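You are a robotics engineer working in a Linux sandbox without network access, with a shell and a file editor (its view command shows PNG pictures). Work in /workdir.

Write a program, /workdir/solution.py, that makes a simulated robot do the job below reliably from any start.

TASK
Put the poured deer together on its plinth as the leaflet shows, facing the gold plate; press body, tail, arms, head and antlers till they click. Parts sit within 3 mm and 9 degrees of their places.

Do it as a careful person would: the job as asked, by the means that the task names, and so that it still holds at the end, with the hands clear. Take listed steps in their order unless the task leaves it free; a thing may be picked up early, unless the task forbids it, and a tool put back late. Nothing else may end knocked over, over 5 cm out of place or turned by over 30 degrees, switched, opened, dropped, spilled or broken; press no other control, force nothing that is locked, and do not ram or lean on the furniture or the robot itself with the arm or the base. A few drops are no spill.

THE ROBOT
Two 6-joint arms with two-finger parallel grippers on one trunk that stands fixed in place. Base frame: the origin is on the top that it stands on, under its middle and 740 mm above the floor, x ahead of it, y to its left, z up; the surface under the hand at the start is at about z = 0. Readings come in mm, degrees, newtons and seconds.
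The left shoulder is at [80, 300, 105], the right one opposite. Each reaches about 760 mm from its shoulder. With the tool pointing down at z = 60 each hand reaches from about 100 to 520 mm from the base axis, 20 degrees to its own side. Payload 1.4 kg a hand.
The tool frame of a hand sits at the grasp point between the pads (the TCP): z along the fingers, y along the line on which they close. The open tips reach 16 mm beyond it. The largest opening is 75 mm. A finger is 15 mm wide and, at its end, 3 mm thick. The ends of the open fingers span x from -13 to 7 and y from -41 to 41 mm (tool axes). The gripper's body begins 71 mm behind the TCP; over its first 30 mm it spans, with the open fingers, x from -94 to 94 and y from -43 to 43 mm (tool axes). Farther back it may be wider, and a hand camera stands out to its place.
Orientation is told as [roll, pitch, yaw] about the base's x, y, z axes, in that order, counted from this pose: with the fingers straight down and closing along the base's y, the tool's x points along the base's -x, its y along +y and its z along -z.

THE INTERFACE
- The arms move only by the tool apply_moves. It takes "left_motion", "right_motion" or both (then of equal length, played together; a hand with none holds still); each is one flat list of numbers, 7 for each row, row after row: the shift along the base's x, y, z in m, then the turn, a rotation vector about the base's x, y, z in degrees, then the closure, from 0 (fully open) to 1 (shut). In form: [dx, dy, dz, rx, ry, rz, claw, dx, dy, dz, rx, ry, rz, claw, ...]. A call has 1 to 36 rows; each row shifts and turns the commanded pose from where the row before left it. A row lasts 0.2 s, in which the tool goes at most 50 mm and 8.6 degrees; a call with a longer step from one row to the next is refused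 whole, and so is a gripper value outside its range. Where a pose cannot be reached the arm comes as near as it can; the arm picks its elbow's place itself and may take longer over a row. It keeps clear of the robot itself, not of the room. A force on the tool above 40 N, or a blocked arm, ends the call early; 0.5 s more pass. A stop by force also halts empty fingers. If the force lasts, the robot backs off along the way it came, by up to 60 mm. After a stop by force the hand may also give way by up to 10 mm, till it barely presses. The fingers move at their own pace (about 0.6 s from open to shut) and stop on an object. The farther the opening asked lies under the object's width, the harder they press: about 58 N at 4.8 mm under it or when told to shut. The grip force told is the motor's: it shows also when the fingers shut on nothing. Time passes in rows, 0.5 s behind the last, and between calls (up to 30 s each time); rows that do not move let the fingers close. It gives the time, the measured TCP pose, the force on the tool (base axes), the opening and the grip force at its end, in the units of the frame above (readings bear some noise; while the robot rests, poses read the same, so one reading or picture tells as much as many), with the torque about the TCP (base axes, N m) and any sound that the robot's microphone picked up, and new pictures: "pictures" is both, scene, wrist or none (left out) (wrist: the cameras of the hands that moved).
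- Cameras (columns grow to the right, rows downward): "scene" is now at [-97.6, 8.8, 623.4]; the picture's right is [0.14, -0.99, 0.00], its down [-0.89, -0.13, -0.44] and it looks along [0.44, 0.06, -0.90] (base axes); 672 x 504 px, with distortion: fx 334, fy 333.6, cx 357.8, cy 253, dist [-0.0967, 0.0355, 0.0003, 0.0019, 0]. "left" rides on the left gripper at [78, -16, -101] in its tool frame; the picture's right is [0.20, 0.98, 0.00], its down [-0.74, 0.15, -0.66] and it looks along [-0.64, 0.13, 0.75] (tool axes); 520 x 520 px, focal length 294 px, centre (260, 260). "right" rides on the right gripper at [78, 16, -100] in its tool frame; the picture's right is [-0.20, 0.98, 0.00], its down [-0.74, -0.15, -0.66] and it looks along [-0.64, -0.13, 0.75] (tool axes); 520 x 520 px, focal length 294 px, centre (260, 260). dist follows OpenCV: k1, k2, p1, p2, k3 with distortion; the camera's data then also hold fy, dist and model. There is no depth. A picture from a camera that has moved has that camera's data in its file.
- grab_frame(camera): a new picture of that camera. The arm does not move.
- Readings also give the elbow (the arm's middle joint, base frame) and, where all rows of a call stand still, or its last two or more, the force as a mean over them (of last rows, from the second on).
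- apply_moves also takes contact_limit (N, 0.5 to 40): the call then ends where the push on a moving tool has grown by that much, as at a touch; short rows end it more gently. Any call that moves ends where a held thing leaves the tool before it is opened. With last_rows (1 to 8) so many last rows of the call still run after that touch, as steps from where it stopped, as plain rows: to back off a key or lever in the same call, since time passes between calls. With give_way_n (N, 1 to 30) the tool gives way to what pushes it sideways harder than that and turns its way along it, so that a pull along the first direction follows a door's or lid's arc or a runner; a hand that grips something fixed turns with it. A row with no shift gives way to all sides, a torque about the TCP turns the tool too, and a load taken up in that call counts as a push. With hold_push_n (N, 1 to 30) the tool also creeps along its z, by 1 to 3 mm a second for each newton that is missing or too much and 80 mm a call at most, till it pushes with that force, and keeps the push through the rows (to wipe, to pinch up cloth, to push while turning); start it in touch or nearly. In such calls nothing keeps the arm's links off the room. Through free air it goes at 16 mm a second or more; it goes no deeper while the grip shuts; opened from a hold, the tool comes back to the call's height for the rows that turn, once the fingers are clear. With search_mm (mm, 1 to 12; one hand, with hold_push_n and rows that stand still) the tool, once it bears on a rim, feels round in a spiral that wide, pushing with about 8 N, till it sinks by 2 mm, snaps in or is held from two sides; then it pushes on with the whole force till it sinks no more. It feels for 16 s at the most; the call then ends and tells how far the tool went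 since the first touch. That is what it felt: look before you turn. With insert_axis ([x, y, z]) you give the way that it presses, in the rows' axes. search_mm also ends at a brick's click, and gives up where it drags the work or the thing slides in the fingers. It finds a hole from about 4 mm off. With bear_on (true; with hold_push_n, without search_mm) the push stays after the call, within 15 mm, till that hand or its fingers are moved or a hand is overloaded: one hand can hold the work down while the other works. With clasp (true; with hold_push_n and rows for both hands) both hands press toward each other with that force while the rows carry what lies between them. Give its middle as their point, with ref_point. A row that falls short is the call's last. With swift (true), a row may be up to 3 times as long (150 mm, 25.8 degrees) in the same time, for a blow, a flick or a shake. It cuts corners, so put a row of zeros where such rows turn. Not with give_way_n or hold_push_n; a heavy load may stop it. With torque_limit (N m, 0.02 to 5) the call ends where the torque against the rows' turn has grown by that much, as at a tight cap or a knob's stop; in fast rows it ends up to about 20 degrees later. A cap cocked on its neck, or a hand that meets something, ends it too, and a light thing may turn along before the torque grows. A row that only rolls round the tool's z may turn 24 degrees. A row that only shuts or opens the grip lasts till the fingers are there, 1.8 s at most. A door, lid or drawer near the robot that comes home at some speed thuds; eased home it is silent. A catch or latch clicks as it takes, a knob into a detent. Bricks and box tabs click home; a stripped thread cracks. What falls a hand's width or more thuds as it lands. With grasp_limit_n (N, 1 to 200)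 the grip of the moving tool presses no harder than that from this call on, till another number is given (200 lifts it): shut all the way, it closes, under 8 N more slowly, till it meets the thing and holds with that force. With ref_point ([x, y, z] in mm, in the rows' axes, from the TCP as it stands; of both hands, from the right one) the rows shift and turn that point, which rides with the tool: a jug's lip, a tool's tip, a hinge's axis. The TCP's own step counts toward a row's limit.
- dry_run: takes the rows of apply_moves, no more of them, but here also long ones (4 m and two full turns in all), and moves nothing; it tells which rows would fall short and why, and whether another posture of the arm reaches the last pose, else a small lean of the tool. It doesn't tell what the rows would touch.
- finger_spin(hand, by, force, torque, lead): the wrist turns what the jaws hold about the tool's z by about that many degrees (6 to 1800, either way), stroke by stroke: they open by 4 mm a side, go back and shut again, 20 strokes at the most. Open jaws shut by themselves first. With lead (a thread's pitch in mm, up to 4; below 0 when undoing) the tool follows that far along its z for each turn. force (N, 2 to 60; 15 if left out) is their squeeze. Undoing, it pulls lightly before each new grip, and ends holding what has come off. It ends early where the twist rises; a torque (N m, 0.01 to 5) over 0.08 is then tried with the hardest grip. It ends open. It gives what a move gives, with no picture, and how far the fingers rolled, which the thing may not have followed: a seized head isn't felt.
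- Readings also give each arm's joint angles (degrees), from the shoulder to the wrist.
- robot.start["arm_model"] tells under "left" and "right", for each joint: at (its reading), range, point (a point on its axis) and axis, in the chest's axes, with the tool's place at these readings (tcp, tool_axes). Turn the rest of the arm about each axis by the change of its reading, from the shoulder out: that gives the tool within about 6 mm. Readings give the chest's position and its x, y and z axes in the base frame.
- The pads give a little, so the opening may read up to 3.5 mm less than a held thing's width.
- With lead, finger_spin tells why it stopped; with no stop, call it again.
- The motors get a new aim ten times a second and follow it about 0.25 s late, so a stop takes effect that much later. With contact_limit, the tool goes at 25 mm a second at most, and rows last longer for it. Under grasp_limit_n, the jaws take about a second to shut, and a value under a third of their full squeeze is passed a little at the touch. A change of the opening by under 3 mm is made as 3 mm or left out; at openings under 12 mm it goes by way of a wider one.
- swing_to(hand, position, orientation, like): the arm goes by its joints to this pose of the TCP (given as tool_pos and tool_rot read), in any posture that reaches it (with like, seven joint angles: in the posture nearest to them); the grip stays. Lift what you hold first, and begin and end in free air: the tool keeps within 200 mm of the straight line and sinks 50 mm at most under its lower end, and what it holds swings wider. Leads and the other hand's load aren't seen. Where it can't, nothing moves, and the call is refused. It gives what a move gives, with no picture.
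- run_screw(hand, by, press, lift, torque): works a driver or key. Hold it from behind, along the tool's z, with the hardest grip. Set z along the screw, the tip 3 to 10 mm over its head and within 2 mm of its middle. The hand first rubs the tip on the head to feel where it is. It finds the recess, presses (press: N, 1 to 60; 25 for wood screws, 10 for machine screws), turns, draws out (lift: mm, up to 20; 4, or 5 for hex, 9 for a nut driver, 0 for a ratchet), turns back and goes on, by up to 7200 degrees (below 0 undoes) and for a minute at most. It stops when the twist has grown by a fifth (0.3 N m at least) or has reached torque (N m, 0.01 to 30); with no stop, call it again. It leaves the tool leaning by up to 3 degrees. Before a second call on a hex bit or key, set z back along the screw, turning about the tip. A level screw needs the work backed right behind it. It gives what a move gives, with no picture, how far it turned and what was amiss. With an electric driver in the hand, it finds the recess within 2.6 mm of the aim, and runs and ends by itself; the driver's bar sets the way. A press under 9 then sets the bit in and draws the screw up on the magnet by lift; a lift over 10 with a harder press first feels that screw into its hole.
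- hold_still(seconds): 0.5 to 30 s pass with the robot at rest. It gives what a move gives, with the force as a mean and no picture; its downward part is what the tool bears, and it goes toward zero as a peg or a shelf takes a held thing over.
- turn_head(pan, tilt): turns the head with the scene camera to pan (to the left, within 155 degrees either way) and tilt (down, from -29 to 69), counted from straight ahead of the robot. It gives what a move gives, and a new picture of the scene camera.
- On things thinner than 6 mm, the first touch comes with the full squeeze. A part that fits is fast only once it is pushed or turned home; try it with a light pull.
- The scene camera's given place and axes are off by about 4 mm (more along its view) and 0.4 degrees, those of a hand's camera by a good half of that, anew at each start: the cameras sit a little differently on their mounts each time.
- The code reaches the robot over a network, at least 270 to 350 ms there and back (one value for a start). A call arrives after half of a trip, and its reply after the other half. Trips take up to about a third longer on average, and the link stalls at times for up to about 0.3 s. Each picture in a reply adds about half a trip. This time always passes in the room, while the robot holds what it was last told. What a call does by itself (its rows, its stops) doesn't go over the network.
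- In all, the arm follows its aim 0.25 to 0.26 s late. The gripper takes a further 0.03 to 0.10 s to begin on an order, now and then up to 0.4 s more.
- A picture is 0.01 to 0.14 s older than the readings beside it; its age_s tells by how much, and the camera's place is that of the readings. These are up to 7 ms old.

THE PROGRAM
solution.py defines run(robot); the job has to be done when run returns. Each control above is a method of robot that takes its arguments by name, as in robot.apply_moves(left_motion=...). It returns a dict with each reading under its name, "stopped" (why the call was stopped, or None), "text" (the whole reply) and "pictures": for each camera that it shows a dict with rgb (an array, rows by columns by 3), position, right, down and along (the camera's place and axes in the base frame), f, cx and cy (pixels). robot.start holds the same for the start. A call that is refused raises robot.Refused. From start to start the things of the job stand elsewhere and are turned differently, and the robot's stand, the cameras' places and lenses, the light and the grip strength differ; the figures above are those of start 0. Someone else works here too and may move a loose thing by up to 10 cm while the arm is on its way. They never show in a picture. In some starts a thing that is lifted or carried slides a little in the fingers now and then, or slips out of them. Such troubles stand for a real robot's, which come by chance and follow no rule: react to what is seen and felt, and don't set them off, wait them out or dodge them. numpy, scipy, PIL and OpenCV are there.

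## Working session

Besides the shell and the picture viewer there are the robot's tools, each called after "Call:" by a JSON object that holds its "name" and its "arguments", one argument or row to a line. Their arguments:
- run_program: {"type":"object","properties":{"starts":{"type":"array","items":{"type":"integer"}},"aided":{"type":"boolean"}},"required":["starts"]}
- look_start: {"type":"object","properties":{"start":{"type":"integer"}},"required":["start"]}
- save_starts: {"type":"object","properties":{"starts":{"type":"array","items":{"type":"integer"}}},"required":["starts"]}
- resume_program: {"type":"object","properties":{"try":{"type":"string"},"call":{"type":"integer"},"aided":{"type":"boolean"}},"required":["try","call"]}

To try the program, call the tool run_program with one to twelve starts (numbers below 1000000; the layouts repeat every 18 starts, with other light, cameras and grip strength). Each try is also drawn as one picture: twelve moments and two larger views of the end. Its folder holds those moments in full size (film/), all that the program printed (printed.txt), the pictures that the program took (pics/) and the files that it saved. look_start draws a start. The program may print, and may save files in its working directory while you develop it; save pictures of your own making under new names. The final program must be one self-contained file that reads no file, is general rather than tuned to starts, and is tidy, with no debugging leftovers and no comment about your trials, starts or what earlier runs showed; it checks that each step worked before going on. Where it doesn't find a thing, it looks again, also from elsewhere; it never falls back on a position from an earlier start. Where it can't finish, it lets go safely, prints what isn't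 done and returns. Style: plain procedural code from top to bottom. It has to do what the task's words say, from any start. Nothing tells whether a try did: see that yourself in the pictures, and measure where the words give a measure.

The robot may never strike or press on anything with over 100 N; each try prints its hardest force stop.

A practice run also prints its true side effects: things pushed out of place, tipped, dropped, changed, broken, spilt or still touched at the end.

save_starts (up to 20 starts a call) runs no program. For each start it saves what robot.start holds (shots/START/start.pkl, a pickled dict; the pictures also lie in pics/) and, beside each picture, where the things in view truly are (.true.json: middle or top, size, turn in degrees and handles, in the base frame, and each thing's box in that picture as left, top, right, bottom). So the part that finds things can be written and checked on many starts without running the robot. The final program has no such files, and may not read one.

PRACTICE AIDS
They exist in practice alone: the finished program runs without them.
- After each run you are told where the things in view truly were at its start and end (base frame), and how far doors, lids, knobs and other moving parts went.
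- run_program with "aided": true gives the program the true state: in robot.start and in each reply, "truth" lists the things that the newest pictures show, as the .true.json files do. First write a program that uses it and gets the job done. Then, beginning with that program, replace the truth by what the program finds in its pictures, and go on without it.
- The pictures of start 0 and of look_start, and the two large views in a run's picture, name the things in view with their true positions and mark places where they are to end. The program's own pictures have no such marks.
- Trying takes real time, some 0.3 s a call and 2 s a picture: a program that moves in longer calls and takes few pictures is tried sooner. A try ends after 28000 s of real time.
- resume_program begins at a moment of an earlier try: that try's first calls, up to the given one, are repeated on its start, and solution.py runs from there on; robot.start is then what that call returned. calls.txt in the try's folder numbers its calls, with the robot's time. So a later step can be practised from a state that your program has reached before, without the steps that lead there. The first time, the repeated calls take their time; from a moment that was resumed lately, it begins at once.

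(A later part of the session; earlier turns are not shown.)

```bash
cd /workdir && cat src/70_moves.py; cat src/90_job.py
```

```text
# ---------------------------------------------------------------- moving

ROW_MM, ROW_DEGREES, MOST_ROWS, OPENING = 36, 7, 36, 75
REST = np.zeros(6)


class Trouble(Exception):
    """A step did not work as it should."""


def row(hand, step):
    return [float(x) for x in (*np.divide(step[:3], 1000), *step[3:], hands[hand]["closure"])]


def motion(hand, steps):
    return {hand + "_motion": [x for step in steps for x in row(hand, step)]}


def mark_fallen(name):
    """Guess that a part lies on the table under where it was."""
    x, y, _ = middle_of(name, pose_of(name))
    things[name].update(fallen=True, fell_from=pose_of(name))
    place_thing(name, None, standing(x, y) @ rest_pose(name, RESTS.get(kind_of(name), [UP])[0]), np.ones(6))


def play(robot, **order):
    """Play rows, and note what the robot then reads, has heard and still holds."""
    try:
        reply = robot.apply_moves(**order)
    except robot.Refused as refusal:
        raise Trouble(f"a move was refused: {refusal}") from None
    belief["clicks"] += "snap" in str(reply.get("heard"))
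    for hand in HANDS:
        hands[hand]["read"], hands[hand]["width"] = read_pose(reply, hand), reply[hand + "_grip_width"]
    for hand in HANDS:
        name = held_by(hand)
        if name and hands[hand]["width"] < 1.5:
            mark_fallen(name)
            raise Trouble(f"the {name} has slipped out of the {hand} hand")
    return reply


def drive(robot, hand, steps, **options):
    """Play rows that each shift and turn the hand by one of the steps."""
    return play(robot, **motion(hand, steps), **options)


def steps_through(poses):
    return [difference(b, a) for a, b in zip(poses, poses[1:])]


def steps_along(hand, q):
    """The steps from the hand's present pose through the true joint angles q[n]."""
    return steps_through([hands[hand]["read"]] + [reading_at(hand, angles) for angles in q])


def follow(robot, hand, q):
    """Move through the joint angles q[n] in free air."""
    for first in range(0, len(q), MOST_ROWS):
        stretch = q[first:first + MOST_ROWS]
        reply = drive(robot, hand, steps_along(hand, stretch))
        short = np.linalg.norm(difference(reading_at(hand, stretch[-1]), hands[hand]["read"]))
        if reply["stopped"] or "out of reach" in reply["text"] and short > 4:
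            raise Trouble(f"the {hand} arm stopped on its way: {reply['stopped'] or 'out of reach'}")


def joint_line(hand, a, b, mm, degrees):
    """Joint angles from after a up to b, in even steps no longer than so many mm and degrees at the tool."""
    T = tool_at(hand, np.linspace(a, b, 9))
    shift = np.linalg.norm(np.diff(T[:, :3, 3], axis=0), axis=1).max()
    swing = Rotation.from_matrix(T[1:, :3, :3] @ T[:-1, :3, :3].transpose(0, 2, 1)).magnitude().max()
    return np.linspace(a, b, int(8 * max(shift / mm, np.degrees(swing) / degrees)) + 2)[1:]


def straight_line(hand, T, mm):
    """Joint angles that take the tool straight to T in steps no longer than mm."""
    start = pose_of(hand)
    way = difference(T, start)
    count = int(max(np.linalg.norm(way[:3]) / mm, np.linalg.norm(way[3:]) / min(mm / 2, ROW_DEGREES))) + 1
    q = joints_at(hand, np.array([nudged(start, way * i / count) for i in range(1, count + 1)]))
    if room_at(hand, q[-1]) < -6:
        raise Trouble(f"the {hand} arm does not reach that far")
    return q


def glide(robot, hand, T, mm=10):
    follow(robot, hand, straight_line(hand, T, mm))


def settle(robot, hand, T, within=0.35):
    """Bring the tool to T in spite of the joints' friction."""
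    for gain in (1, 1, 0.8, 0.8, 0.6, 0.6):
        miss = difference(T, pose_of(hand))
        if np.linalg.norm(miss * (1, 1, 0.5, 0.5, 0.5, 0.3)) < within:
            break
        glide(robot, hand, nudged(pose_of(hand), gain * miss), 5)


def set_opening(robot, hand, width):
    closure = float(np.clip(1 - width / OPENING, 0, 1))
    if closure != hands[hand]["closure"]:
        hands[hand]["closure"] = closure
        return drive(robot, hand, [REST])


def route(hand, goal):
    """The corners of a clear way in joint space from where the arm is to goal, or None."""
    start, width = joints_now(hand), hands[hand]["width"]
    nodes = [start, goal]
    for q in (start, goal):
        T = base_error(hand, arm_error(hand)) @ tool_at(hand, q)
        nodes += [joints_at(hand, raised(backed(T, back), up)) for back, up in ((0, 25), (0, 60), (0, 120), (25, 0), (60, 0), (50, 60))]
        nodes += [q + (0, -lift, bend, 0, 0, 0) for lift, bend in ((8, 0), (20, 0), (20, 15), (40, 25))]
    spare = np.random.default_rng(0).uniform((-60, -40, 60, -10, 60, -60), (70, 20, 130, 75, 120, 60), (40, 6))
    nodes = np.vstack([nodes, PARKED, spare])
    gaps = free_gaps(hand, nodes, width)
    usable = (room_at(hand, nodes) > 2) & (gaps > np.minimum(gaps[:2].min() + 2, 12))
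    usable[:2] = True
    nodes, gaps = nodes[usable], gaps[usable]
    lengths = np.linalg.norm((nodes[:, None] - nodes[None]) * (1, 1, 1, 0.6, 0.6, 0.3), axis=-1) + 8
    clear = set()
    for _ in range(150):
        before = dijkstra(lengths, indices=0, return_predecessors=True)[1]
        if before[1] < 0:
            break
        way = [1]
        while way[0]:
            way.insert(0, before[way[0]])
        for a, b in zip(way, way[1:]):
            if (a, b) not in clear:
                q = joint_line(hand, nodes[a], nodes[b], 7, 2.5)
                gone = np.arange(1, len(q) + 1)
                needed = np.minimum(np.minimum(gaps[a] + gone, gaps[b] + gone[::-1] - 1) - 1.5, 12)
                if (free_gaps(hand, q, width) < needed).any():
                    lengths[a, b] = lengths[b, a] = np.inf
                    break
                clear.add((a, b))
        else:
            return nodes[way]
    return None


def travel(robot, hand, goal):
    """Take the arm to the joint angles goal on a way that is clear of everything."""
    if np.abs(goal - joints_now(hand)).max() < 1:
        return
    corners = route(hand, goal)
    if corners is None:
        raise Trouble(f"no clear way for the {hand} arm")
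    rows = []
    for a, b in zip(corners, corners[1:]):
        q = np.vstack([a, joint_line(hand, a, b, ROW_MM, ROW_DEGREES)])
        rows += [0.6 * q[0] + 0.4 * q[1], *(q[:-1] + q[1:])[1:] / 2, 0.2 * q[-2] + 0.8 * q[-1], q[-1]]
    follow(robot, hand, rows)


def open_in_the_clear(robot, hand, width):
    """Change the opening where the fingers can't catch anything by it."""
    widths = np.linspace(hands[hand]["width"], width, 6)
    spots = [joints_now(hand) - (0, lift, 0, 0, 0, 0) for lift in (0, 8, 16, 30)]
    clear = (q for q in spots if room_at(hand, q) > 0 and free_gaps(hand, np.tile(q, (6, 1)), widths).min() > 8)
    travel(robot, hand, next(clear, PARKED))
    set_opening(robot, hand, width)


def back_away(robot, hand):
    """Draw the fingers straight back until they are clear."""
    backs = np.arange(4, 80, 4)
    q = joints_at(hand, np.array([backed(pose_of(hand), back) for back in backs]))
    gaps = np.where(room_at(hand, q) > 0.5, free_gaps(hand, q, hands[hand]["width"]), -np.inf)
    possible = np.minimum.accumulate(np.where(backs > BACK_OFF, gaps, np.inf)) > 1
    best = np.argmax(np.where(possible, np.minimum(gaps, 13) + 100 * np.minimum(backs, BACK_OFF), -np.inf))
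    glide(robot, hand, backed(pose_of(hand), backs[best]), 7)


def park(robot, *arms):
    """Take arms out of the way, in an order in which they get past each other."""
    arms = [hand for hand in arms if np.abs(PARKED - joints_now(hand)).max() > 10]
    if len(arms) == 2 and route(arms[0], PARKED) is None:
        arms.reverse()
    for hand in arms:
        travel(robot, hand, PARKED)
# ---------------------------------------------------------------- the job

MOST_STEPS, MOST_TROUBLES = 45, 16


def is_home(name):
    if things[name]["on"] != PLACES[name][0]:
        return False
    aside, high, angle = misfit(name)
    return has_clicked(name) if kind_of(name) in CATCH else aside < 2 and high < 2 and angle < 5


def awaits_press(name):
    return things[name]["on"] == PLACES[name][0] and kind_of(name) in CATCH and sits_in_place(name)


def free_hands(robot):
    """Take both hands out of whatever they are close to."""
    for hand in HANDS:
        drive(robot, hand, [REST] * 3)
    for hand in HANDS:
        name = held_by(hand)
        if name in PLACES and (has_clicked(name) or sits_in_place(name)):
            host, place = PLACES[name]
            place_thing(name, host, place if has_clicked(name) else inverse(pose_of(host)) @ pose_of(name), LET_GO_DOUBT)
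            let_go(robot, hand, things[name]["width"])
        elif free_gaps(hand, joints_now(hand)[None], hands[hand]["width"])[0] < 4 and not name:
            back_away(robot, hand)
    for hand in filter(held_by, HANDS):
        q = joints_at(hand, np.array([raised(pose_of(hand), height) for height in range(0, 64, 4)]))
        clear = (free_gaps(hand, q, hands[hand]["width"]) > 6) | (room_at(hand, q) < 2)
        if not clear[0]:
            glide(robot, hand, raised(pose_of(hand), 4 * np.argmax(np.r_[clear, True])), 4)


def recover(robot, name):
    """After a step has gone wrong: free the hands, and make sure of where the part and its place are."""
    free_hands(robot)
    if has_clicked(name):
        return
    park(robot, *HANDS)
    for hand in HANDS:
        if not held_by(hand):
            set_opening(robot, hand, OPENING)
    check_table(robot, name if has_fallen(name) else None)
    for thing in dict.fromkeys(("plinth", bottom_of(name))):
        if thing in ("plinth", "rack") and things[thing]["on"] is None and not confirm(robot, thing):
            seek_with_load(robot, thing)
    if things[name]["on"] in HANDS:
        add_doubt(name, HELD_DOUBT)
        expect(look(robot, things[name]["on"]), name)
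        return
    fell_from = things[name].pop("fell_from", None)
    if fell_from is not None and name in PLACES and misfit(name, fell_from)[0] < 5:
        place_thing(name, PLACES[name][0], raised(PLACES[name][1], CATCH.get(kind_of(name), 0)), LET_GO_DOUBT)
    elif fell_from is not None:
        place_thing(name, None, fell_from, FALLEN_DOUBT)
    if things[name]["on"] is None and has_fallen(name) or not confirm(robot, name):
        things[name]["fallen"] = has_fallen(name) or things[name]["on"] is not None
        seek(robot, name)


def carry_on(robot, name, plan):
    """Do the first stretch of a plan."""
    holder = things[name]["on"]
    if plan is None and holder in HANDS:
        lay_down(robot, holder)
        seek(robot, name)
    elif plan is None:
        raise Trouble(f"there is no way to take hold of the {name}")
    elif "to" not in plan:
        press_home(robot, name, plan)
    elif holder not in HANDS:
        pick(robot, name, plan)
    elif plan["to"] in HANDS:
        hand_over(robot, name, plan)
    else:
        put(robot, name, plan)


def bring(robot, name):
    """Bring a part home, step by step, planning anew from what is seen after each."""
    shunned, troubles, unsure = [], 0, False
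    for step in range(MOST_STEPS):
        plan = None
        try:
            if unsure:
                recover(robot, name)
            elif step == 0:
                check_table(robot)
            unsure = False
            if is_home(name):
                place_thing(name, PLACES[name][0], PLACES[name][1] if kind_of(name) != "collar" else things[name]["pose"], SEATED_DOUBT)
                return
            plan = plan_press(name, shunned) if awaits_press(name) else plan_carry(name, shunned)
            carry_on(robot, name, plan)
        except Trouble as trouble:
            print(f"{name}: {trouble}")
            shunned, troubles, unsure = shunned + [plan] * (plan is not None), troubles + (1 if plan else 3), True
            if troubles >= MOST_TROUBLES:
                break
    raise Trouble(f"the {name} could not be brought home")


def shift_plinth(robot):
    """Move the plinth a little where the arms could hardly build on it as it stands."""
    plan = plan_plinth()
    if plan is None:
        return
    try:
        pick(robot, "plinth", plan)
        put(robot, "plinth", plan)
    except Trouble as trouble:
        print(f"plinth: {trouble}")
        recover(robot, "plinth")
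        if things["plinth"]["on"] in HANDS:
            put(robot, "plinth", plan)


def withdraw(robot):
    """Put down what the hands still hold and take them out of the way."""
    try:
        free_hands(robot)
        for hand in filter(held_by, HANDS):
            lay_down(robot, hand)
        park(robot, *HANDS)
    except Trouble as trouble:
        print(f"The hands could not be cleared: {trouble}.")


def run(robot):
    left = list(PLACES)
    try:
        survey(robot)
        shift_plinth(robot)
        while left:
            bring(robot, left[0])
            left.pop(0)
    except Trouble as trouble:
        print(f"Stopping: {trouble}.")
    withdraw(robot)
    print(f"Not done: {', '.join(left)}." if left else "The deer is put together.")
```

```bash
cd /workdir && cat src/75_looking.py
```

```text
# ---------------------------------------------------------------- looking

ON_TABLE = ("rack", "plinth", "body", "head", "first leg", "second leg", "collar", "orange arm", "green arm")
IN_RACK = ("gold antler", "blue antler", "tail")
SEEN_WELL, LEAST_MERIT = 0.6, 0.33
HELD_DOUBT = np.array([1, 0.4, 1, 2, 3, 2])
MOVED_DOUBT = np.array([3, 3, 0, 0, 0, 3])
FALLEN_DOUBT = np.array([2.5, 2.5, 2.5, 6, 6, 6])
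SWEEP = ((430, 120), (300, 380), (560, 380), (130, 130), (130, -130), (300, -380), (560, -380), (430, -120))

backdrop = {}


@cache
def view_candidates(aside):
    """Turns of a camera, each with a downward ray that passes above the fingers in its picture, and a distance factor."""
    chance, count = np.random.default_rng(0), 60000
    R = Rotation.random(count, random_state=chance).as_matrix()
    spots = np.c_[chance.uniform((-0.55, -0.3), (0.55, 0), (count, 2)) * aside + (0, -0.33), np.ones(count)]
    rays = np.einsum("nij,nj->ni", R, spots / np.linalg.norm(spots, axis=1, keepdims=True))
    down = rays[:, 2] < -0.2
    return R[down], rays[down], chance.uniform(1, 1.8, down.sum())


def viewing_joints(hand, point, distance, dislike, subjects=(), partner_at=()):
    """Joint angles at which a hand's camera has a free view of the point, from a direction that is little disliked."""
    R, rays, far = view_candidates(len(partner_at) > 0)
    cameras = np.tile(np.eye(4), (len(rays), 1, 1))
    cameras[:, :3, :3], cameras[:, :3, 3] = R, point - rays * distance * far[:, None]
    q = joints_at(hand, cameras @ inverse(hands[hand]["mount"]))
    room, partner = room_at(hand, q), other(hand)
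    costs = dislike(rays) + 2.5 * far + np.abs(q - joints_now(hand)).max(1) / 200 - np.minimum(room, 20) / 40
    order = cheapest(np.where(room > 6, costs, np.inf), 2400)
    for some in (order[i:i + 200] for i in range(0, len(order), 200)):
        some = some[free_gaps(hand, q[some], hands[hand]["width"]) > 14]
        if not len(some):
            continue
        balls = padded(arm_balls(hand, q[some], hands[hand]["width"]))
        sight = point - rays[some, None] * np.arange(24, 130, 5)[:, None]
        sight = np.concatenate([sight, np.full(sight.shape[:2] + (1,), 3.0)], -1)
        gaps = gaps_to_things(sight, poses_without(*subjects))
        gaps = np.minimum(gaps, gaps_to_arm(sight, partner, joints_now(partner)[None], hands[partner]["width"]))
        for angles in partner_at:
            for part, margin in ((balls[:, :ON_FINGERS], 26), (balls[:, ON_FINGERS:], 34)):
                gaps = np.minimum(gaps, gaps_to_arm(part, partner, angles[None], hands[partner]["width"] + 2 * FINGER_GAP) - margin)
        if (gaps > 0).any():
            return q[some[np.argmax(gaps > 0)]]
    return None


def from_above(elevation):
    return lambda rays: ((np.degrees(np.arcsin(-rays[:, 2])) - elevation) / 20) ** 2


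def hand_views(robot, *cameras):
    """Pictures of the hands' cameras, taken at rest."""
    reply = play(robot, **{hand + "_motion": row(hand, REST) for hand in cameras}, pictures="wrist")
    arms = {hand: {key: hands[hand][key] for key in ("read", "width")} for hand in HANDS}
    return {hand: {**make_view(reply["pictures"][hand]), "pose": pose_of((hand, "camera")), "hand": hand, "arms": arms} for hand in cameras}


def scene_view(robot):
    """A picture of the head's camera. It tells which pixels have changed, where the backdrop showed the bare table."""
    view = make_view(robot.grab_frame(camera="scene")["pictures"]["scene"])
    view["changed"] = 1
    if backdrop:
        change = np.abs(cv2.GaussianBlur(np.log((view["rgb"] + 0.1) / (backdrop["rgb"] + 0.1)), (0, 0), 1)).max(2)
        view["changed"] = np.maximum(cv2.dilate(np.clip(change / 0.04 - 1, 0, 1), np.ones((3, 3), np.uint8)), 1 - backdrop["open"])
    return view


def table_doubt(name, pose, spread):
    upright = pose[2, 2] > 0.99 and kind_of(name) not in PEGGED
    return (spread, spread, 0.05, 0.05, 0.05, 6) if upright else (spread, spread, 1.5, 5, 5, 8)


def find_in(view, name, spread=10):
    """Put a loose thing where the picture's colours best speak for it. Tells whether they do anywhere."""
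    if name in IN_RACK and (name not in things or things[name]["on"] == "rack"):
        merit, pose = sighting_on_rack(view, name) if "rack" in things else (-1, None)
        if merit > -0.12:
            place_thing(name, "rack", pose, (0.5, 0.5, 0.3, 2.5, 2.5, 3))
        return merit > -0.12
    for merit, pose in sightings(view, name)[:1]:
        if merit > LEAST_MERIT:
            place_thing(name, None, pose, table_doubt(name, pose, spread))
            return True
    return False


def study(views, reach=330):
    """Update the belief from hand pictures. Tells for each thing that was found which of its outline points were met."""
    eyes = [view["pose"][:3, 3] for view in views.values()]
    names = [name for name, pose in poses_without("leaflet").items() if np.linalg.norm(eyes - pose[:3, 3], axis=1).min() < reach]
    met = take_in(views, names + [hand for hand in views if not held_by(hand)])
    return {name: np.concatenate([hits for (_, thing), hits in met.items() if thing == name]) for _, name in met}


def study_both_ways(views, name):
    """Study pictures; a part whose back is much like its front is also tried turned round."""
    before, trials = copy_of_belief(), []
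    for yaw in (0, 180) if name in ("body", "head") else (0,):
        return_to(before)
        things[name]["pose"] = things[name]["pose"] @ standing(0, 0, 0, yaw)
        seen = study(views)
        trials.append((np.sum(seen.get(name, 0) - SEEN_WELL), seen, copy_of_belief()))
    _, seen, after = max(trials, key=lambda trial: trial[0])
    return_to(after)
    return seen


def seen_well(seen, name):
    return name in seen and seen[name].mean() > SEEN_WELL


def refit_held(view, hand, name):
    """Turn a part that may have slid in the fingers to where its colours show in the hand's picture."""
    view["pose"] = pose_of((hand, "camera"))
    evidence, pad = evidence_for(view, name), frame(PAD_SPOTS[0])
    poses = [pad @ frame(R=about(1, angle)) @ inverse(pad) @ things[name]["pose"] for angle in range(-50, 51, 10)]
    gains = [colour_fit(view, evidence, name, pose_of(hand) @ pose, 25)[0] for pose in poses]
    place_thing(name, hand, poses[np.argmax(gains)], (4, 0.5, 4, 3, 7, 3))


def look(robot, *cameras):
    """Take pictures with the hands' cameras and study them."""
    views = hand_views(robot, *cameras)
    loads = {hand: held_by(hand) for hand in cameras if held_by(hand)}
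    for name in loads.values():
        add_doubt(name, 0.2 * HELD_DOUBT)
    seen = study(views)
    for hand, name in loads.items():
        if name not in seen:
            refit_held(views[hand], hand, name)
            seen = study(views)
    return seen


def expect(seen, *names):
    for name in names:
        if name is not None and name not in seen:
            raise Trouble(f"the {name} is not where it should be")


def nearer_hand(point):
    return "left" if point[1] > 0 else "right"


def view_of(robot, point, distance, dislike, subjects=()):
    """A picture of the point from a free hand's camera, or None where neither gets a free view."""
    for hand in (nearer_hand(point), other(nearer_hand(point))):
        if held_by(hand):
            continue
        if not held_by(other(hand)):
            park(robot, other(hand))
        q = viewing_joints(hand, point, distance, dislike, subjects)
        if q is not None and route(hand, q) is not None:
            travel(robot, hand, q)
            return hand_views(robot, hand)[hand]
    return None


def close_views(robot, name, elevations):
    """Pictures of where a thing is believed to be at the time, each from another side and from about its elevation."""
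    rays = []
    for elevation in elevations:
        def dislike(options):
            return from_above(elevation)(options) + sum(4 * np.maximum(options @ ray - 0.6, 0) for ray in rays)

        point = middle_of(name, pose_of(name))
        riders = [thing for thing in things if bottom_of(thing) == bottom_of(name)]
        view = view_of(robot, point, {"rack": 270, "plinth": 200}.get(name, 165), dislike, riders)
        if view is None:
            return
        rays.append(unit(point - view["pose"][:3, 3]))
        yield view


def confirm(robot, name):
    """Tells whether a thing is about where it is believed to be."""
    for view in close_views(robot, name, (35, 35)):
        add_doubt(bottom_of(name), MOVED_DOUBT)
        if seen_well(study({view["hand"]: view}), name):
            return True
    return False


def inspect(robot, name):
    """Look closely at where a loose thing is believed to be, until two views agree on how it lies. Tells whether they do."""
    for count, view in enumerate(close_views(robot, name, (55,) * 4)):
        before, hand = pose_of(name), view["hand"]
        if things[name]["on"] == "rack":
            study({hand: view})
            view["pose"] = pose_of((hand, "camera"))
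        if not find_in(view, name):
            if count > 0:
                break
        elif seen_well(study_both_ways({hand: view}, name), name) and lie_alike(name, before, pose_of(name)):
            return True
    return False


def study_again(before, views, name, pose):
    """Return to an earlier belief, put a part at pose, and study pictures taken since.

    Gives the share of the part's outline that is met in each, and the part's pose before each camera.
    """
    return_to(before)
    place_thing(name, None, pose, FALLEN_DOUBT)
    shares, poses = [], []
    for view in views:
        for hand in HANDS:
            hands[hand].update(view["arms"][hand])
        shares.append(np.mean(study({view["hand"]: view}).get(name, 0.35)))
        poses.append(inverse(pose_of((view["hand"], "camera"))) @ pose_of(name))
    return np.array(shares), poses


def settle_on_pose(before, views, name):
    """Put a fallen part as it fits the pictures best. Gives how well it fits, and its lead over other ways of lying."""
    trials = []
    for merit, pose in sightings_in_space(views, name, middle_of(name, pose_of(name))):
        shares, poses = study_again(before, views, name, pose)
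        buried = max(-apply(pose_of(name), SHAPES[name]["corners"])[:, 2].min() - 3, 0)
        trials.append((merit + shares.mean() - buried / 30, pose_of(name), shares, poses, copy_of_belief()))
    score, pose, shares, poses, after = max(trials, key=lambda trial: trial[0])
    return_to(after)
    lead = score - max([0] + [trial[0] for trial in trials if not lie_alike(name, pose, trial[1])])
    if name == "collar":
        vote = sum(map(bore_vote, views, poses))
        things[name]["pose"], lead = pose @ (COLLAR_OVER if vote > 0 else np.eye(4)), min(lead, abs(vote) / 8)
    return np.sort(shares)[1:].mean(), lead


def inspect_fallen(robot, name, clue):
    """Look from several sides at where a part may have fallen, until one pose alone fits the pictures. Tells whether one does.

    The clue is the picture that suggests the place, if there is one.
    """
    before, views, fit, middle = copy_of_belief(), [], 0, middle_of(name, pose_of(name))
    points = resting_points(name, middle)
    score = -np.linalg.norm(points - middle, axis=1) / 500
    if clue:
        score += colour_shares({**clue, "evidence": evidence_for(clue, name)}, name, points, 10)

    def move_to_likeliest():
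        near = (score > score.max() - 0.1) & (np.linalg.norm(points - points[score.argmax()], axis=1) < 25)
        things[name]["pose"][:3, 3] += points[near].mean(0) - middle_of(name, pose_of(name))

    move_to_likeliest()
    for view in close_views(robot, name, (55, 45, 30, 50, 25, 40, 25, 50)):
        view["evidence"] = evidence_for(view, name)
        view["shares"] = colour_shares(view, name, points, 2)
        views.append(view)
        score += view["shares"]
        if not fit:
            move_to_likeliest()
        showing = [view for view in views if view["shares"][score.argmax()] > 0.3]
        if len(views) > 2 * len(showing) + 1:
            return False
        if len(showing) > 2 and showing[-1] is view:
            fit, lead = settle_on_pose(before, showing, name)
            if fit < 0.45 or fit > 0.9 - 0.05 * len(showing) and (lead > 0.08 or len(showing) > 5):
                break
    if fit > 0.62:
        lodge(name)
    return fit > 0.62


def lodge(name):
    """Note it if a part has fallen into its place or into a post of the rack."""
    posts = [pose_of("rack") @ post for post in post_poses(name)] if name in IN_RACK else []
    in_post = any(np.linalg.norm(difference(pose_of(name), post) * (1, 1, 1, 0.3, 0.3, 0.3)) < 5 for post in posts)
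    if in_post or sits_in_place(name):
        on = "rack" if in_post else PLACES[name][0]
        place_thing(name, on, inverse(pose_of(on)) @ pose_of(name), HELD_DOUBT)
        things[name]["fallen"] = False


def clues(robot, name):
    """Poses on the table near which a loose thing may be, the likeliest first, each with the picture that suggests it."""
    last = pose_of(name) if has_fallen(name) else None
    park(robot, *[hand for hand in HANDS if not held_by(hand)])
    view = scene_view(robot)
    yield from [(pose, view) for merit, pose in sightings(view, name)[:3] if merit > (0 if has_fallen(name) else LEAST_MERIT)]
    if has_fallen(name):
        yield last, None
    elif name in PLACES and backdrop:
        return
    for x, y in SWEEP:
        view = view_of(robot, np.array([x, y, 0.0]), 280, from_above(65), [name])
        yield from [(pose, view) for merit, pose in (sightings(view, name)[:2] if view else ()) if merit > LEAST_MERIT]


def seek(robot, name):
    """Find a loose thing: where it was last seen, then with the head's camera, then with the hands' all over the table."""
    if name in IN_RACK and name not in things:
        place_thing(name, "rack", post_poses(name)[4], np.ones(6))
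    if name in things and not has_fallen(name) and inspect(robot, name):
        return
    last, tried = things.get(name, {}).copy(), []
    for pose, view in clues(robot, name):
        if all(np.linalg.norm(pose[:3, 3] - earlier) > 30 for earlier in tried):
            tried.append(pose[:3, 3].copy())
            place_thing(name, None, pose, table_doubt(name, pose, 10))
            if inspect_fallen(robot, name, view) if has_fallen(name) else inspect(robot, name):
                return
    if last:
        place_thing(name, last["on"], last["pose"], FALLEN_DOUBT)
    if name not in PLACES or not last or has_fallen(name):
        raise Trouble(f"the {name} is nowhere to be seen")
    mark_fallen(name)
    seek(robot, name)


def seek_with_load(robot, name):
    seek(robot, name)
    for part in [part for part in things if name == "rack" == things[part]["on"]]:
        seek(robot, part)


def check_table(robot, lost=None):
    """Find anew the loose things, but for a lost one, that the head's camera does not see in their places."""
    view = scene_view(robot)
    for name in [name for name in ON_TABLE if things[name]["on"] is None and name != lost]:
        gain, area, _ = colour_fit(view, evidence_for(view, name), name, pose_of(name), 7)
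        if -np.inf < gain < -0.15 * area:
            find_in(view, name)
            seek_with_load(robot, name)


def link_arms(robot):
    """Let both hands' cameras see one thing at the same time, which tells how the arms stand to each other."""
    for name in ("plinth", "head", "body"):
        seek(robot, name)
        for hand in HANDS:
            def dislike(rays):
                return from_above(45)(rays) + 3 * SIDE[hand] * rays[:, 1]

            q = viewing_joints(hand, middle_of(name, pose_of(name)), 220, dislike, [name])
            if q is not None and route(hand, q) is not None:
                travel(robot, hand, q)
        views, before = hand_views(robot, *HANDS), copy_of_belief()
        if find_in(views["left"], name, 15) and len(take_in(views, [name])) == 2:
            return
        return_to(before)


def survey(robot):
    """Find all the things, first from afar and then from close by."""
    start_belief(robot.start)
    backdrop.clear()
    take_in({hand: make_view(robot.start["pictures"][hand]) for hand in HANDS}, HANDS)
    view = make_view(robot.start["pictures"]["scene"])
    for parked in (False, True):
        place_thing("leaflet", None, sighting_of_leaflet(view)[1], np.zeros(6))
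        for name in ON_TABLE + IN_RACK[:2]:
            find_in(view, name)
        if not parked:
            park(robot, *HANDS)
            things.clear()
            view = scene_view(robot)
    link_arms(robot)
    for name in (*sorted(ON_TABLE, key=lambda name: pose_of(name)[1, 3] if name in things else np.inf), *IN_RACK):
        seek(robot, name)
    park(robot, *HANDS)
    view = scene_view(robot)
    backdrop.update(rgb=view["rgb"], open=cv2.erode(open_pixels(view, pieces_without("leaflet")), np.ones((9, 9), np.uint8)))
```

```bash
cd /workdir && cat src/80_handling.py; cat dev/debug.py dev/drop.py dev/full.py dev/mk.sh dev/sim.py
```

```text
# ---------------------------------------------------------------- handling parts

GRIP_N, FULL_GRIP, TOUCH_N, WIGGLE_N, MOST_N = 40, 200, 5, 6, 35
PUSHES = (12, 17, 22, 27, 31, 35, 39, 43)
TWISTS = (0, 3, 6, 2, -2, -6, -2, 3, 0)
SEATED_DOUBT = (0.25, 0.25, 0.25, 0.7, 0.7, 1.5)
LET_GO_DOUBT = (1, 1, 1.5, 3, 3, 3)
FEELERS = ((0, 0), (0, 0), (1.2, 0), (-1.2, 0), (0, 1.2), (0, -1.2))


def reach_for(robot, hand, name, grasp, width, cameras):
    """Bring the open fingers round a part, steering by pictures."""
    open_in_the_clear(robot, hand, width + 2 * FINGER_GAP)
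    add_doubt(bottom_of(name), HELD_DOUBT / 2 if things[name]["on"] in HANDS else MOVED_DOUBT)
    for back in (BACK_OFF + 45, BACK_OFF):
        q = joints_at(hand, backed(pose_of(name) @ grasp, back))
        if back == BACK_OFF or room_at(hand, q) > 3 and free_gaps(hand, q[None], hands[hand]["width"])[0] > 8:
            travel(robot, hand, q)
            expect(look(robot, *cameras), name)
    settle(robot, hand, backed(pose_of(name) @ grasp, BACK_OFF), 1.2)
    glide(robot, hand, pose_of(name) @ grasp, 7)
    expect(look(robot, *cameras), name)
    settle(robot, hand, pose_of(name) @ grasp, 0.7)
    if np.linalg.norm(difference(pose_of(name) @ grasp, pose_of(hand))[:3]) > 3:
        raise Trouble(f"the {hand} hand does not get round the {name}")


def grip(robot, hand, name, grasp, width):
    """Shut the fingers on a part."""
    pose = inverse(pose_of(hand)) @ pose_of(name)
    hands[hand]["closure"] = 1.0
    drive(robot, hand, [REST], grasp_limit_n=GRIP_N)
    if not max(width - 5.5, 2) < hands[hand]["width"] < width + 3:
        set_opening(robot, hand, max(width, hands[hand]["width"]) + 2 * FINGER_GAP)
        raise Trouble(f"the fingers missed the {name}")
    place_thing(name, hand, frame((0, -(pose @ grasp)[1, 3], 0)) @ pose, HELD_DOUBT)
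    things[name].update(width=width, fallen=False)


def let_go(robot, hand, width):
    set_opening(robot, hand, width + 2 * FINGER_GAP)
    back_away(robot, hand)


def pick(robot, name, plan):
    hand, lift = plan["hand"], lift_for(name)
    park(robot, other(hand))
    reach_for(robot, hand, name, plan["grasp"], plan["width"], [hand])
    grip(robot, hand, name, plan["grasp"], plan["width"])
    glide(robot, hand, raised(pose_of(hand), lift + 2), 5)
    expect(look(robot, hand), name)


def hand_over(robot, name, plan):
    giver, taker = plan["hand"], plan["to"]
    park(robot, taker)
    travel(robot, giver, joints_at(giver, plan["pose"] @ plan["grasp"]))
    reach_for(robot, taker, name, plan["hold"], plan["span"], HANDS)
    grip(robot, taker, name, plan["hold"], plan["span"])
    let_go(robot, giver, plan["width"])
    expect(look(robot, *HANDS), name)


def hidden_shares(hand, name, rays):
    """For each of the rays, the share of a held part that other things or its hand hide from that side."""
    points = apply(pose_of(name), skin(name)[::len(skin(name)) // 40])
    sight = points[None, :, None] - rays[:, None, None] * np.arange(3, 90, 3)[:, None]
    sight = np.concatenate([sight, np.zeros(sight.shape[:3] + (1,))], -1).reshape(-1, sight.shape[2], 4)
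    gaps = np.minimum(gaps_to_things(sight, poses_without(name), 2), gaps_to_arm(sight, hand, joints_now(hand)[None], hands[hand]["width"]))
    return (gaps < 0).reshape(len(rays), -1).mean(1)


def post_watcher(robot, hand, name, on, poses):
    """Bring the other hand's camera to watch a part from the side while the hand goes through the poses. Gives the cameras."""
    point, own = pose_of(name)[:3, 3] - 4 * UP, pose_of((hand, "camera"))[:3, 3]
    sides = np.array([about(2, azimuth) @ about(1, dip)[:, 0] for azimuth in range(0, 360, 12) for dip in (14, 26, 40, 55)])
    hidden = hidden_shares(hand, name, sides)

    def dislike(rays):
        shunned = 2 * (rays @ unit(point - own)) ** 2 + 1.5 * (rays @ poses[0][:3, 1]) ** 2
        return from_above(22)(rays) + shunned + 5 * hidden[np.argmax(rays @ sides.T, 1)]

    q = viewing_joints(other(hand), point, 150, dislike, [name, on], [joints_at(hand, T) for T in poses])
    if q is None or route(other(hand), q) is None:
        return [hand]
    travel(robot, other(hand), q)
    return list(HANDS)


def lower(robot, hand, goal):
    """Lower the hand through the poses goal(height) until it meets resistance. Gives the height that is left."""
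    level = (pose_of(hand) - goal(0))[2, 3]
    while True:
        target = level - 12 if level > 17 else -6
        reply = drive(robot, hand, steps_along(hand, straight_line(hand, goal(target), 1.5)), contact_limit=TOUCH_N)
        before, level = level, (pose_of(hand) - goal(0))[2, 3]
        if reply["stopped"]:
            return level
        if target < 0 or level > before - 6:
            drive(robot, hand, [np.r_[0, 0, max(level - target - 2, 0), 0, 0, 0]])
            return level


def pressing_pose(hand, T, point, force, give=1):
    """The pose to ask for so that the tool, read at T, presses straight down at its point; with give 0, the pose then read.

    The joints are springs: to press with a force, each is told to go on by as much as that force bends it.
    """
    q = joints_for(hand, T)
    torques = push_torques(hand, q, point)
    return tool_at(hand, q + force * (give * torques / JOINT_SPRINGS + np.r_[0, arm_error(hand)[SAG] * torques[1:5], 0]))


def lean_on(robot, hand, point, before, after, rows, **options):
    """Go from one state, a pose and a downward force, toward another.

    Gives the reply, the state that was reached, and how far the point then lies from where that state has it.
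    """
    way = difference(after[0], before[0])
    states = [(nudged(before[0], share * way), before[1] + share * (after[1] - before[1])) for share in np.linspace(0, 1, rows + 1)]
    reply = drive(robot, hand, steps_through([pressing_pose(hand, T, point, force) for T, force in states]), **options)
    short_row = re.search(r"out of reach\D*(\d+)", reply["text"])
    state = states[int(short_row[1]) - 1] if short_row else after
    return reply, state, apply(hands[hand]["read"], point) - apply(pressing_pose(hand, state[0], point, state[1], 0), point)


def wiggle(robot, hand, name):
    """Twist a part that sticks at the mouth of its hole to and fro under a light push, until it sinks."""
    start, point = hands[hand]["read"], things[name]["pose"][:3, 3]
    axis, state = frame(apply(start, point)), (start, 0)
    for twist in TWISTS:
        reply, state, drift = lean_on(robot, hand, point, state, (axis @ standing(0, 0, 0, twist) @ inverse(axis) @ start, WIGGLE_N), 3)
        if reply["stopped"]:
            return
        if drift[2] < -2:
            break
    lean_on(robot, hand, point, state, (raised(state[0], min(drift[2], 0)), 0), 3)


def insert(robot, hand, name, goal, level, deep_enough, cameras):
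    """Line a held part up over its place by pictures and lower it in; where it sticks, try again a little aside."""
    for feeler in FEELERS:
        aside = frame(pose_of(name)[:3, :2] @ feeler * (1, 1, 0))
        for _ in range(3):
            settle(robot, hand, aside @ goal(level + 3), 0.6)
            expect(look(robot, *cameras), name)
            if np.linalg.norm(difference(aside @ goal(level + 3), pose_of(hand))[:2]) < 1:
                break
        level = lower(robot, hand, lambda height: aside @ goal(height))
        if level > min(deep_enough, 5):
            wiggle(robot, hand, name)
            bottom = raised(pose_of(hand), (goal(0) - pose_of(hand))[2, 3])
            level = lower(robot, hand, lambda height: raised(bottom, height))
        if level < deep_enough:
            return
        add_doubt(name, HELD_DOUBT / 2)
        add_doubt("plinth", MOVED_DOUBT / 2)
    raise Trouble(f"the {name} does not go in")


def press(robot, hand, name):
    """Press a held part straight down in its place, harder and harder, until it clicks."""
    park(robot, other(hand))
    start, point = hands[hand]["read"], things[name]["pose"][:3, 3]
    state, sunk = (start, 0), 0
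    for force in np.unique(np.minimum(PUSHES, hardest_push(hand, joints_for(hand, start), point))):
        reply, state, drift = lean_on(robot, hand, point, state, (raised(start, -sunk), force), 5, grasp_limit_n=FULL_GRIP)
        if reply["stopped"]:
            return
        sunk = np.clip(sunk - drift[2], 0, CATCH[kind_of(name)] + 3)
        if has_clicked(name) or state[1] < force or np.hypot(*drift[:2]) > 6 or np.linalg.norm(reply[hand + "_force"]) > MOST_N:
            break
    lean_on(robot, hand, point, state, (raised(start, -sunk), 2), 10)


def has_clicked(name):
    return belief["clicks"] > things[name].get("clicks before", np.inf)


def leave(robot, hand, name, on, cameras):
    """Let go of a part that has been set down, and see how it stands."""
    width = things[name]["width"]
    add_doubt(name, HELD_DOUBT)
    if on:
        add_doubt(bottom_of(on), MOVED_DOUBT / 2)
    if has_clicked(name):
        place_thing(name, *PLACES[name], SEATED_DOUBT)
    look(robot, *cameras)
    if not has_clicked(name):
        place_thing(name, on, inverse(pose_of(on)) @ pose_of(name), LET_GO_DOUBT)
    let_go(robot, hand, width)
    add_doubt(bottom_of(name), MOVED_DOUBT / 2)
    seen = look(robot, *cameras)
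    if not has_clicked(name):
        expect(seen, name)


def put(robot, name, plan):
    """Set a held part down on the table, in the rack or in its place."""
    hand, on, pose = plan["hand"], plan["to"], plan["pose"]
    mouth = MOUTH[kind_of(name)] if on else 0
    catch = CATCH.get(kind_of(name), 0) if on and on == PLACES[name][0] else 0
    seat = PLACES[name][1] if catch else pose

    def goal(height):
        return raised(pose_of(on) @ seat, height) @ inverse(things[name]["pose"])

    park(robot, other(hand))
    add_doubt(name, HELD_DOUBT / 2)
    if on:
        add_doubt(bottom_of(on), MOVED_DOUBT)
    for height in (mouth + 45, mouth + 7):
        q = joints_at(hand, goal(height))
        if height == mouth + 7 or room_at(hand, q) > 3 and free_gaps(hand, q[None], hands[hand]["width"])[0] > 12:
            travel(robot, hand, q)
            expect(look(robot, hand), name, on)
    lowest = arm_balls(hand, joints_at(hand, goal(catch))[None], hands[hand]["width"])
    if gaps_to_things(lowest, poses_without(name))[0] < -1:
        raise Trouble(f"the {name} has slid too far in the fingers")
    cameras = [hand]
    if on:
        cameras = post_watcher(robot, hand, name, on, [*map(goal, np.linspace(mouth + 7, 0, 3)), backed(goal(0), BACK_OFF)])
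    if catch:
        things[name]["clicks before"] = belief["clicks"]
    insert(robot, hand, name, goal, mouth, catch + 2.2 if on else 5, cameras)
    if catch and np.allclose(pose, seat) and not has_clicked(name):
        press(robot, hand, name)
        cameras = [hand]
        if not has_clicked(name) and not (name in look(robot, hand) and sits_in_place(name)):
            raise Trouble(f"the {name} does not go in")
    leave(robot, hand, name, on, cameras)
    if on is None and pose[2, 2] > 0.99:
        place_thing(name, None, standing(*pose_of(name)[:2, 3], 0, heading(pose_of(name)[:3, 0])), table_doubt(name, pose, 2))


def press_home(robot, name, plan):
    """Take a new hold of a part that stands in its place, and press it."""
    hand, host = plan["hand"], things[name]["on"]
    park(robot, other(hand))
    reach_for(robot, hand, name, plan["grasp"], plan["width"], [hand])
    grip(robot, hand, name, plan["grasp"], plan["width"])
    press(robot, hand, name)
    leave(robot, hand, name, host, [hand])
    if not has_clicked(name):
        raise Trouble(f"the {name} does not click")


def lay_down(robot, hand):
    """Set what a hand holds down on a clear spot, whichever way up it hangs."""
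    name = held_by(hand)
    corners, width = apply(things[name]["pose"], SHAPES[name]["corners"]), things[name]["width"]
    park(robot, other(hand))
    for tilt, spot in product((0, 25, 50), free_spots(name)):
        T = frame((*spot, 0), tool_axes(heading(spot - arm_base(hand)[:2]), tilt))
        T = raised(T, -min(apply(T, corners)[:, 2].min(), apply(T, (0, 0, 16))[2]))
        q = joints_at(hand, np.array([raised(T, LIFT), raised(T, -6), backed(T, BACK_OFF)]))
        if room_at(hand, q).min() > 4 and free_gaps(hand, q[:1], width + 2 * FINGER_GAP)[0] > 8:
            travel(robot, hand, q[0])
            lower(robot, hand, lambda height: raised(T, height))
            mark_fallen(name)
            let_go(robot, hand, width)
            return
    raise Trouble(f"there is no room to put the {name} down")
# ---- development hooks
import pickle as _pickle, time as _time, copy as _copy, traceback as _tb
np.set_printoptions(precision=1, suppress=True, linewidth=200)
DBG={'calls':0,'truth':[], 'log':[], 'reply':None,'t0':_time.time()}
_out=open('out.txt','w')
def say(*a): print(f"[{DBG['calls']}]",*a,file=_out,flush=True)
import builtins as _b
def print(*a,**k):
    if 'file' not in k: say('!!',*a)
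    _b.print(*a,**k)
class _Spy:
    def __init__(s,robot): s._r=robot; s.start=robot.start; s.Refused=robot.Refused
    def __getattr__(s,k):
        f=getattr(s._r,k)
        def g(**kw):
            r=f(**kw); DBG['calls']+=1
            if k=='apply_moves': DBG['reply']=r
            DBG.setdefault('moves',[]).append((DBG['calls'],k,kw,{a:b for a,b in r.items() if a not in ('pictures',)}))
            if r.get('truth'): DBG['truth']=r['truth']
            for c,p in (r.get('pictures') or {}).items(): DBG.setdefault('pics',{})[c]=(DBG['calls'],p)
            extra=[l for l in r['text'].split('\n') if not l.startswith(('truth','The true','picture','left_','right_','time_s','chest','head pan','left joints','right joints','stops so far')) and l.strip()]
            txt=' | '.join(extra).replace('the force on the tool changed by as much as was asked; the commanded pose now lies on the row\'s line, as far along as the tool got','touch')
            if k!='grab_frame' and txt : say('  ~',txt[:200])
            return r
        return g
def snapshot(): return _copy.deepcopy((things,hands,belief))
def restore(s):
    for a,b in zip((things,hands,belief),_copy.deepcopy(s)): a.clear(); a.update(b)
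def short(n): return n if n in HANDS else ''.join(w[:2] for w in n.split()) if ' ' in n else n[:4]
def _slim(s):
    s[2]['cov']=s[2]['cov'].astype(np.float64); return s
def hook(name,before=None,after=None):
    f=globals()[name]
    def g(*a,**k):
        x=before(*a,**k) if before else None
        r=f(*a,**k)
        if after: after(r,x,*a,**k)
        return r
    globals()[name]=g
def _after_study(met,before,views,*a,**k):
    if DBG.get('replay'): return
    DBG['log'].append({'call':DBG['calls'],'pics':{h:DBG['pics'][h] for h in views},'before':before,'after':snapshot(),'truth':DBG['truth'],'met':met})
    say('look',''.join(h[0] for h in views),' '.join(f'{short(n)}:{100*s.mean():.0f}' for n,s in met.items()))
hook('study',lambda *a,**k:snapshot(),_after_study)
def _plan(p,t,name,shunned):
    if p is None: say('plan',name,None); return
    tilt=lambda P:int(angle_between((P@p['grasp'])[:3,2],-UP))
    say('plan',name,p['hand'],'to',p.get('to','PRESS'),round(p['cost'],1),'pad',apply(p['grasp'],(-1,0,9)).round(0),'tilt',tilt(pose_of(name)),
        tilt(pose_of(p['to'])@p['pose']) if p.get('to','left') not in HANDS else '',f'{_time.process_time()-t:.0f}s')
for _n in ('plan_carry','plan_press'): hook(_n,lambda *a:_time.process_time(),_plan)
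def _F(hand): return DBG['reply'].get(hand+'_force')
hook('lower',lambda robot,hand,goal:say('above',difference(pose_of(hand),goal(0))),lambda r,x,robot,hand,goal:say('down',difference(pose_of(hand),goal(0)),'F',_F(hand)))
hook('grip',lambda robot,hand,name,grasp,width:difference(pose_of(hand),pose_of(name)@grasp),lambda r,x,robot,hand,name,grasp,width:say('grip',name,x,round(width,1),hands[hand]['width']))
def _after_lean(r,x,robot,hand,point,before,after,rows,**k):
    say('  lean',round(float(after[1])),'F',r[0].get(hand+'_force'),'w',hands[hand]['width'],'drift',r[2],'moved',difference(pose_of(hand),DBG['p0']))
hook('lean_on',None,_after_lean)
for _n in ('press','wiggle'): hook(_n,lambda robot,hand,name:DBG.update(p0=pose_of(hand)))
def _after_take(met,x,views,names):
    if len(names)==1 and len(views)==2:
        DBG['log'].append({'call':DBG['calls'],'pics':{h:DBG['pics'][h] for h in views},'before':x,'after':snapshot(),'truth':DBG['truth'],'met':met})
        say('link',{k:round(v.mean(),2) for k,v in met.items()})
hook('take_in',lambda *a:snapshot(),_after_take)
hook('leave',None,lambda r,x,robot,hand,name,on,c:say('left',name,'on',on,difference(things[name]['pose'],PLACES[name][1]) if name in PLACES and on==PLACES[name][0] else ''))
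hook('seek',lambda robot,name:say('seek',name))
hook('refit_held',lambda view,hand,name:things[name]['pose'].copy(),lambda r,x,view,hand,name:say('refit',name,difference(things[name]['pose'],x)))
def _scene(v,x,robot): DBG.setdefault('scenes',[]).append((DBG['calls'],snapshot(),{k:(cv2.imencode('.png',a)[1] if k=='rgb' else a) for k,a in DBG['pics']['scene'][1].items()}))
hook('scene_view',None,_scene)
def _pre_again(before,views,name,pose): DBG['replay']=True
def _post_again(r,x,before,views,name,pose):
    DBG['replay']=False; say('  again',name,r[0].round(2).tolist(),'up',pose_of(name)[2,:3].round(2).tolist(),'moved',difference(pose_of(name),pose))
hook('study_again',_pre_again,_post_again)
def _hv(views,x,robot,*c):
    if {'inspect_fallen','clues'}&{f.name for f in _tb.extract_stack()}:
        DBG['log'].append({'call':DBG['calls'],'pics':{h:DBG['pics'][h] for h in views},'before':snapshot(),'after':snapshot(),'truth':DBG['truth'],'met':{},'fallen':True})
hook('hand_views',None,_hv)
hook('settle_on_pose',None,lambda r,x,before,views,name:say('  settled',len(views),'fit %.2f lead %.2f'%r))
hook('bore_vote',None,lambda r,x,view,T:say('  bore %.2f'%r))
def _pre_fallen(robot,name,clue): say('clue',name,middle_of(name,pose_of(name)),None if clue is None else clue.get('hand','scene')); return _time.process_time()
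def _after_fallen(r,t,robot,name,clue):
    tr=[(x['centre'],x.get('tilt'),x.get('yaw')) for x in DBG['truth'] if kind_of(name) in x['name'] and np.linalg.norm(np.array(x['centre'])-middle_of(name,pose_of(name)))<40]
    say('FALLEN',name,r,middle_of(name,pose_of(name)),'up',pose_of(name)[2,:3].round(2).tolist(),'tilt',int(angle_between(pose_of(name)[:3,2],UP)),'low',round(apply(pose_of(name),SHAPES[name]['corners'])[:,2].min(),1),things[name]['on'],'truth',tr,f'{_time.process_time()-t:.0f}s')
hook('inspect_fallen',_pre_fallen,_after_fallen)
def dump():
    for e in DBG['log']:
        e['pics']={h:(c,{k:(cv2.imencode('.png',v)[1] if k=='rgb' else v) for k,v in p.items()}) for h,(c,p) in e['pics'].items()}
    _pickle.dump(DBG['log'],open('log.pkl','wb'))
    _pickle.dump(DBG['moves'],open('moves.pkl','wb'))
    _pickle.dump(DBG.get('scenes'),open('scenes.pkl','wb'))
    say('real time',int(_time.time()-DBG['t0']),'cpu',int(_time.process_time()))
_run=run
_rng=None; _dropped=set(); _follow=follow
DROP=['first leg','body','tail','orange arm','collar','head','gold antler','blue antler']
def follow(robot,hand,q):
    name=held_by(hand)
    if name in DROP and name not in _dropped and len(q)>=10 and _tb.extract_stack()[-2].name=='travel':
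        _dropped.add(name); n=_rng.integers(3,len(q))
        _follow(robot,hand,q[:n]); say('DROP',name,'from',pose_of(name)[:3,3],'up',pose_of(name)[2,:3])
        hands[hand]['closure']=float(1-(things[name]['width']+8)/75); drive(robot,hand,[REST]*4)
        hands[hand]['closure']=1.0; drive(robot,hand,[REST]*4)
        raise Trouble('forced drop')
    return _follow(robot,hand,q)
def run(robot):
    global _rng
    _rng=np.random.default_rng(int(abs(robot.start['left_tool_pos'][2]*10+robot.start['right_tool_pos'][2]*1000)))
    try: _run(_Spy(robot))
    except Exception: say(_tb.format_exc()); raise
    finally: dump()
_run=run
def run(robot):
    try: _run(_Spy(robot))
    except Exception: say(_tb.format_exc()); raise
    finally: dump()
#!/bin/bash
cd /workdir; cat src/*.py dev/debug.py dev/$1.py > solution.py; python -m py_compile solution.py && wc -l solution.py
exec(open('/workdir/dev/base.py').read())
def walk(name,rng,noise=1.0):
    """follow plans with noisy grasps; returns text"""
    txt=''; shunned=[]
    def jit(): return rng.normal(0,1,6)*(0.5,0.1,0.5,0.6,1.0,0.6)*noise
    for k in range(12):
        t0=time.time(); p=plan_carry(name,shunned); dt=time.time()-t0
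        if p is None: return txt+' FAIL'
        ti=lambda P:int(angle_between((P@p['grasp'])[:3,2],-UP))
        if dt>25: txt+=f'[{dt:.0f}s]'
        if things[name]['on'] not in HANDS:
            txt+=f" ({p['cost']:.0f}){p['hand'][0].upper()}{ti(pose_of(name))}"
            place_thing(name,p['hand'],nudged(inverse(p['grasp']),jit()),np.ones(6)); things[name]['width']=p['width']; continue
        if p['to'] in HANDS:
            place_thing(name,p['to'],nudged(inverse(p['hold']),jit()),np.ones(6)); things[name]['width']=p['span']; txt+='>'+p['to'][0].upper(); continue
        done=p['to']==PLACES[name][0]
        txt+=f">{'' if done else (p['to'] or 'table')[0]}{ti(pose_of(p['to'])@p['pose'])}"+('^' if done and p['pose'][2,3]>PLACES[name][1][2,3]+1 else '')
        place_thing(name,p['to'],p['pose'],np.ones(6))
        if done:
            if txt[-1]=='^' and kind_of(name) in CATCH:
                p=plan_press(name,[]); txt+=' NOPRESS' if p is None else f" p{p['hand'][0].upper()}{ti(pose_of(name))}({p['cost']:.0f})"
            return txt
    return txt+' LOOP'
def setup(s,rng=None):
    st=pickle.load(open(f'/workdir/shots/{s}/start.pkl','rb')); start_belief(st)
    for n,(on,T) in truth_all(start_truth(s)).items(): place_thing(n,on,T,np.ones(6))
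    for n in ('body','first leg','second leg'):
        if n not in things: place_thing(n,None,standing(650,500),np.ones(6))
    if rng is not None:
        for h in HANDS: belief['mean'][hands[h]['slot'][:12]]=rng.normal(0,1,12)*ARM_DOUBT[:12]*0.8
if __name__=='__main__':
  for s in map(int,sys.argv[2:]):
    rng=np.random.default_rng(s+100*int(sys.argv[1])); setup(s,rng); line=[]; t0=time.time()
    c0=assembly_cost(pose_of('plinth')); p=plan_plinth(); head=f'{c0:.0f}'
    if p: head+=f"->{assembly_cost(p['pose']):.0f} {difference(p['pose'],pose_of('plinth'))[[0,1,5]].round()} {int(time.time()-t0)}s"; place_thing('plinth',None,p['pose'],np.ones(6))
    for name in PLACES:
        if name in things and pose_of(name)[0,3]!=650: line.append(''.join(w[:2] for w in name.split())+walk(name,rng))
        place_thing(name,*PLACES[name],np.ones(6))
    print(s,head,'|'.join(line),int(time.time()-t0),flush=True)
```

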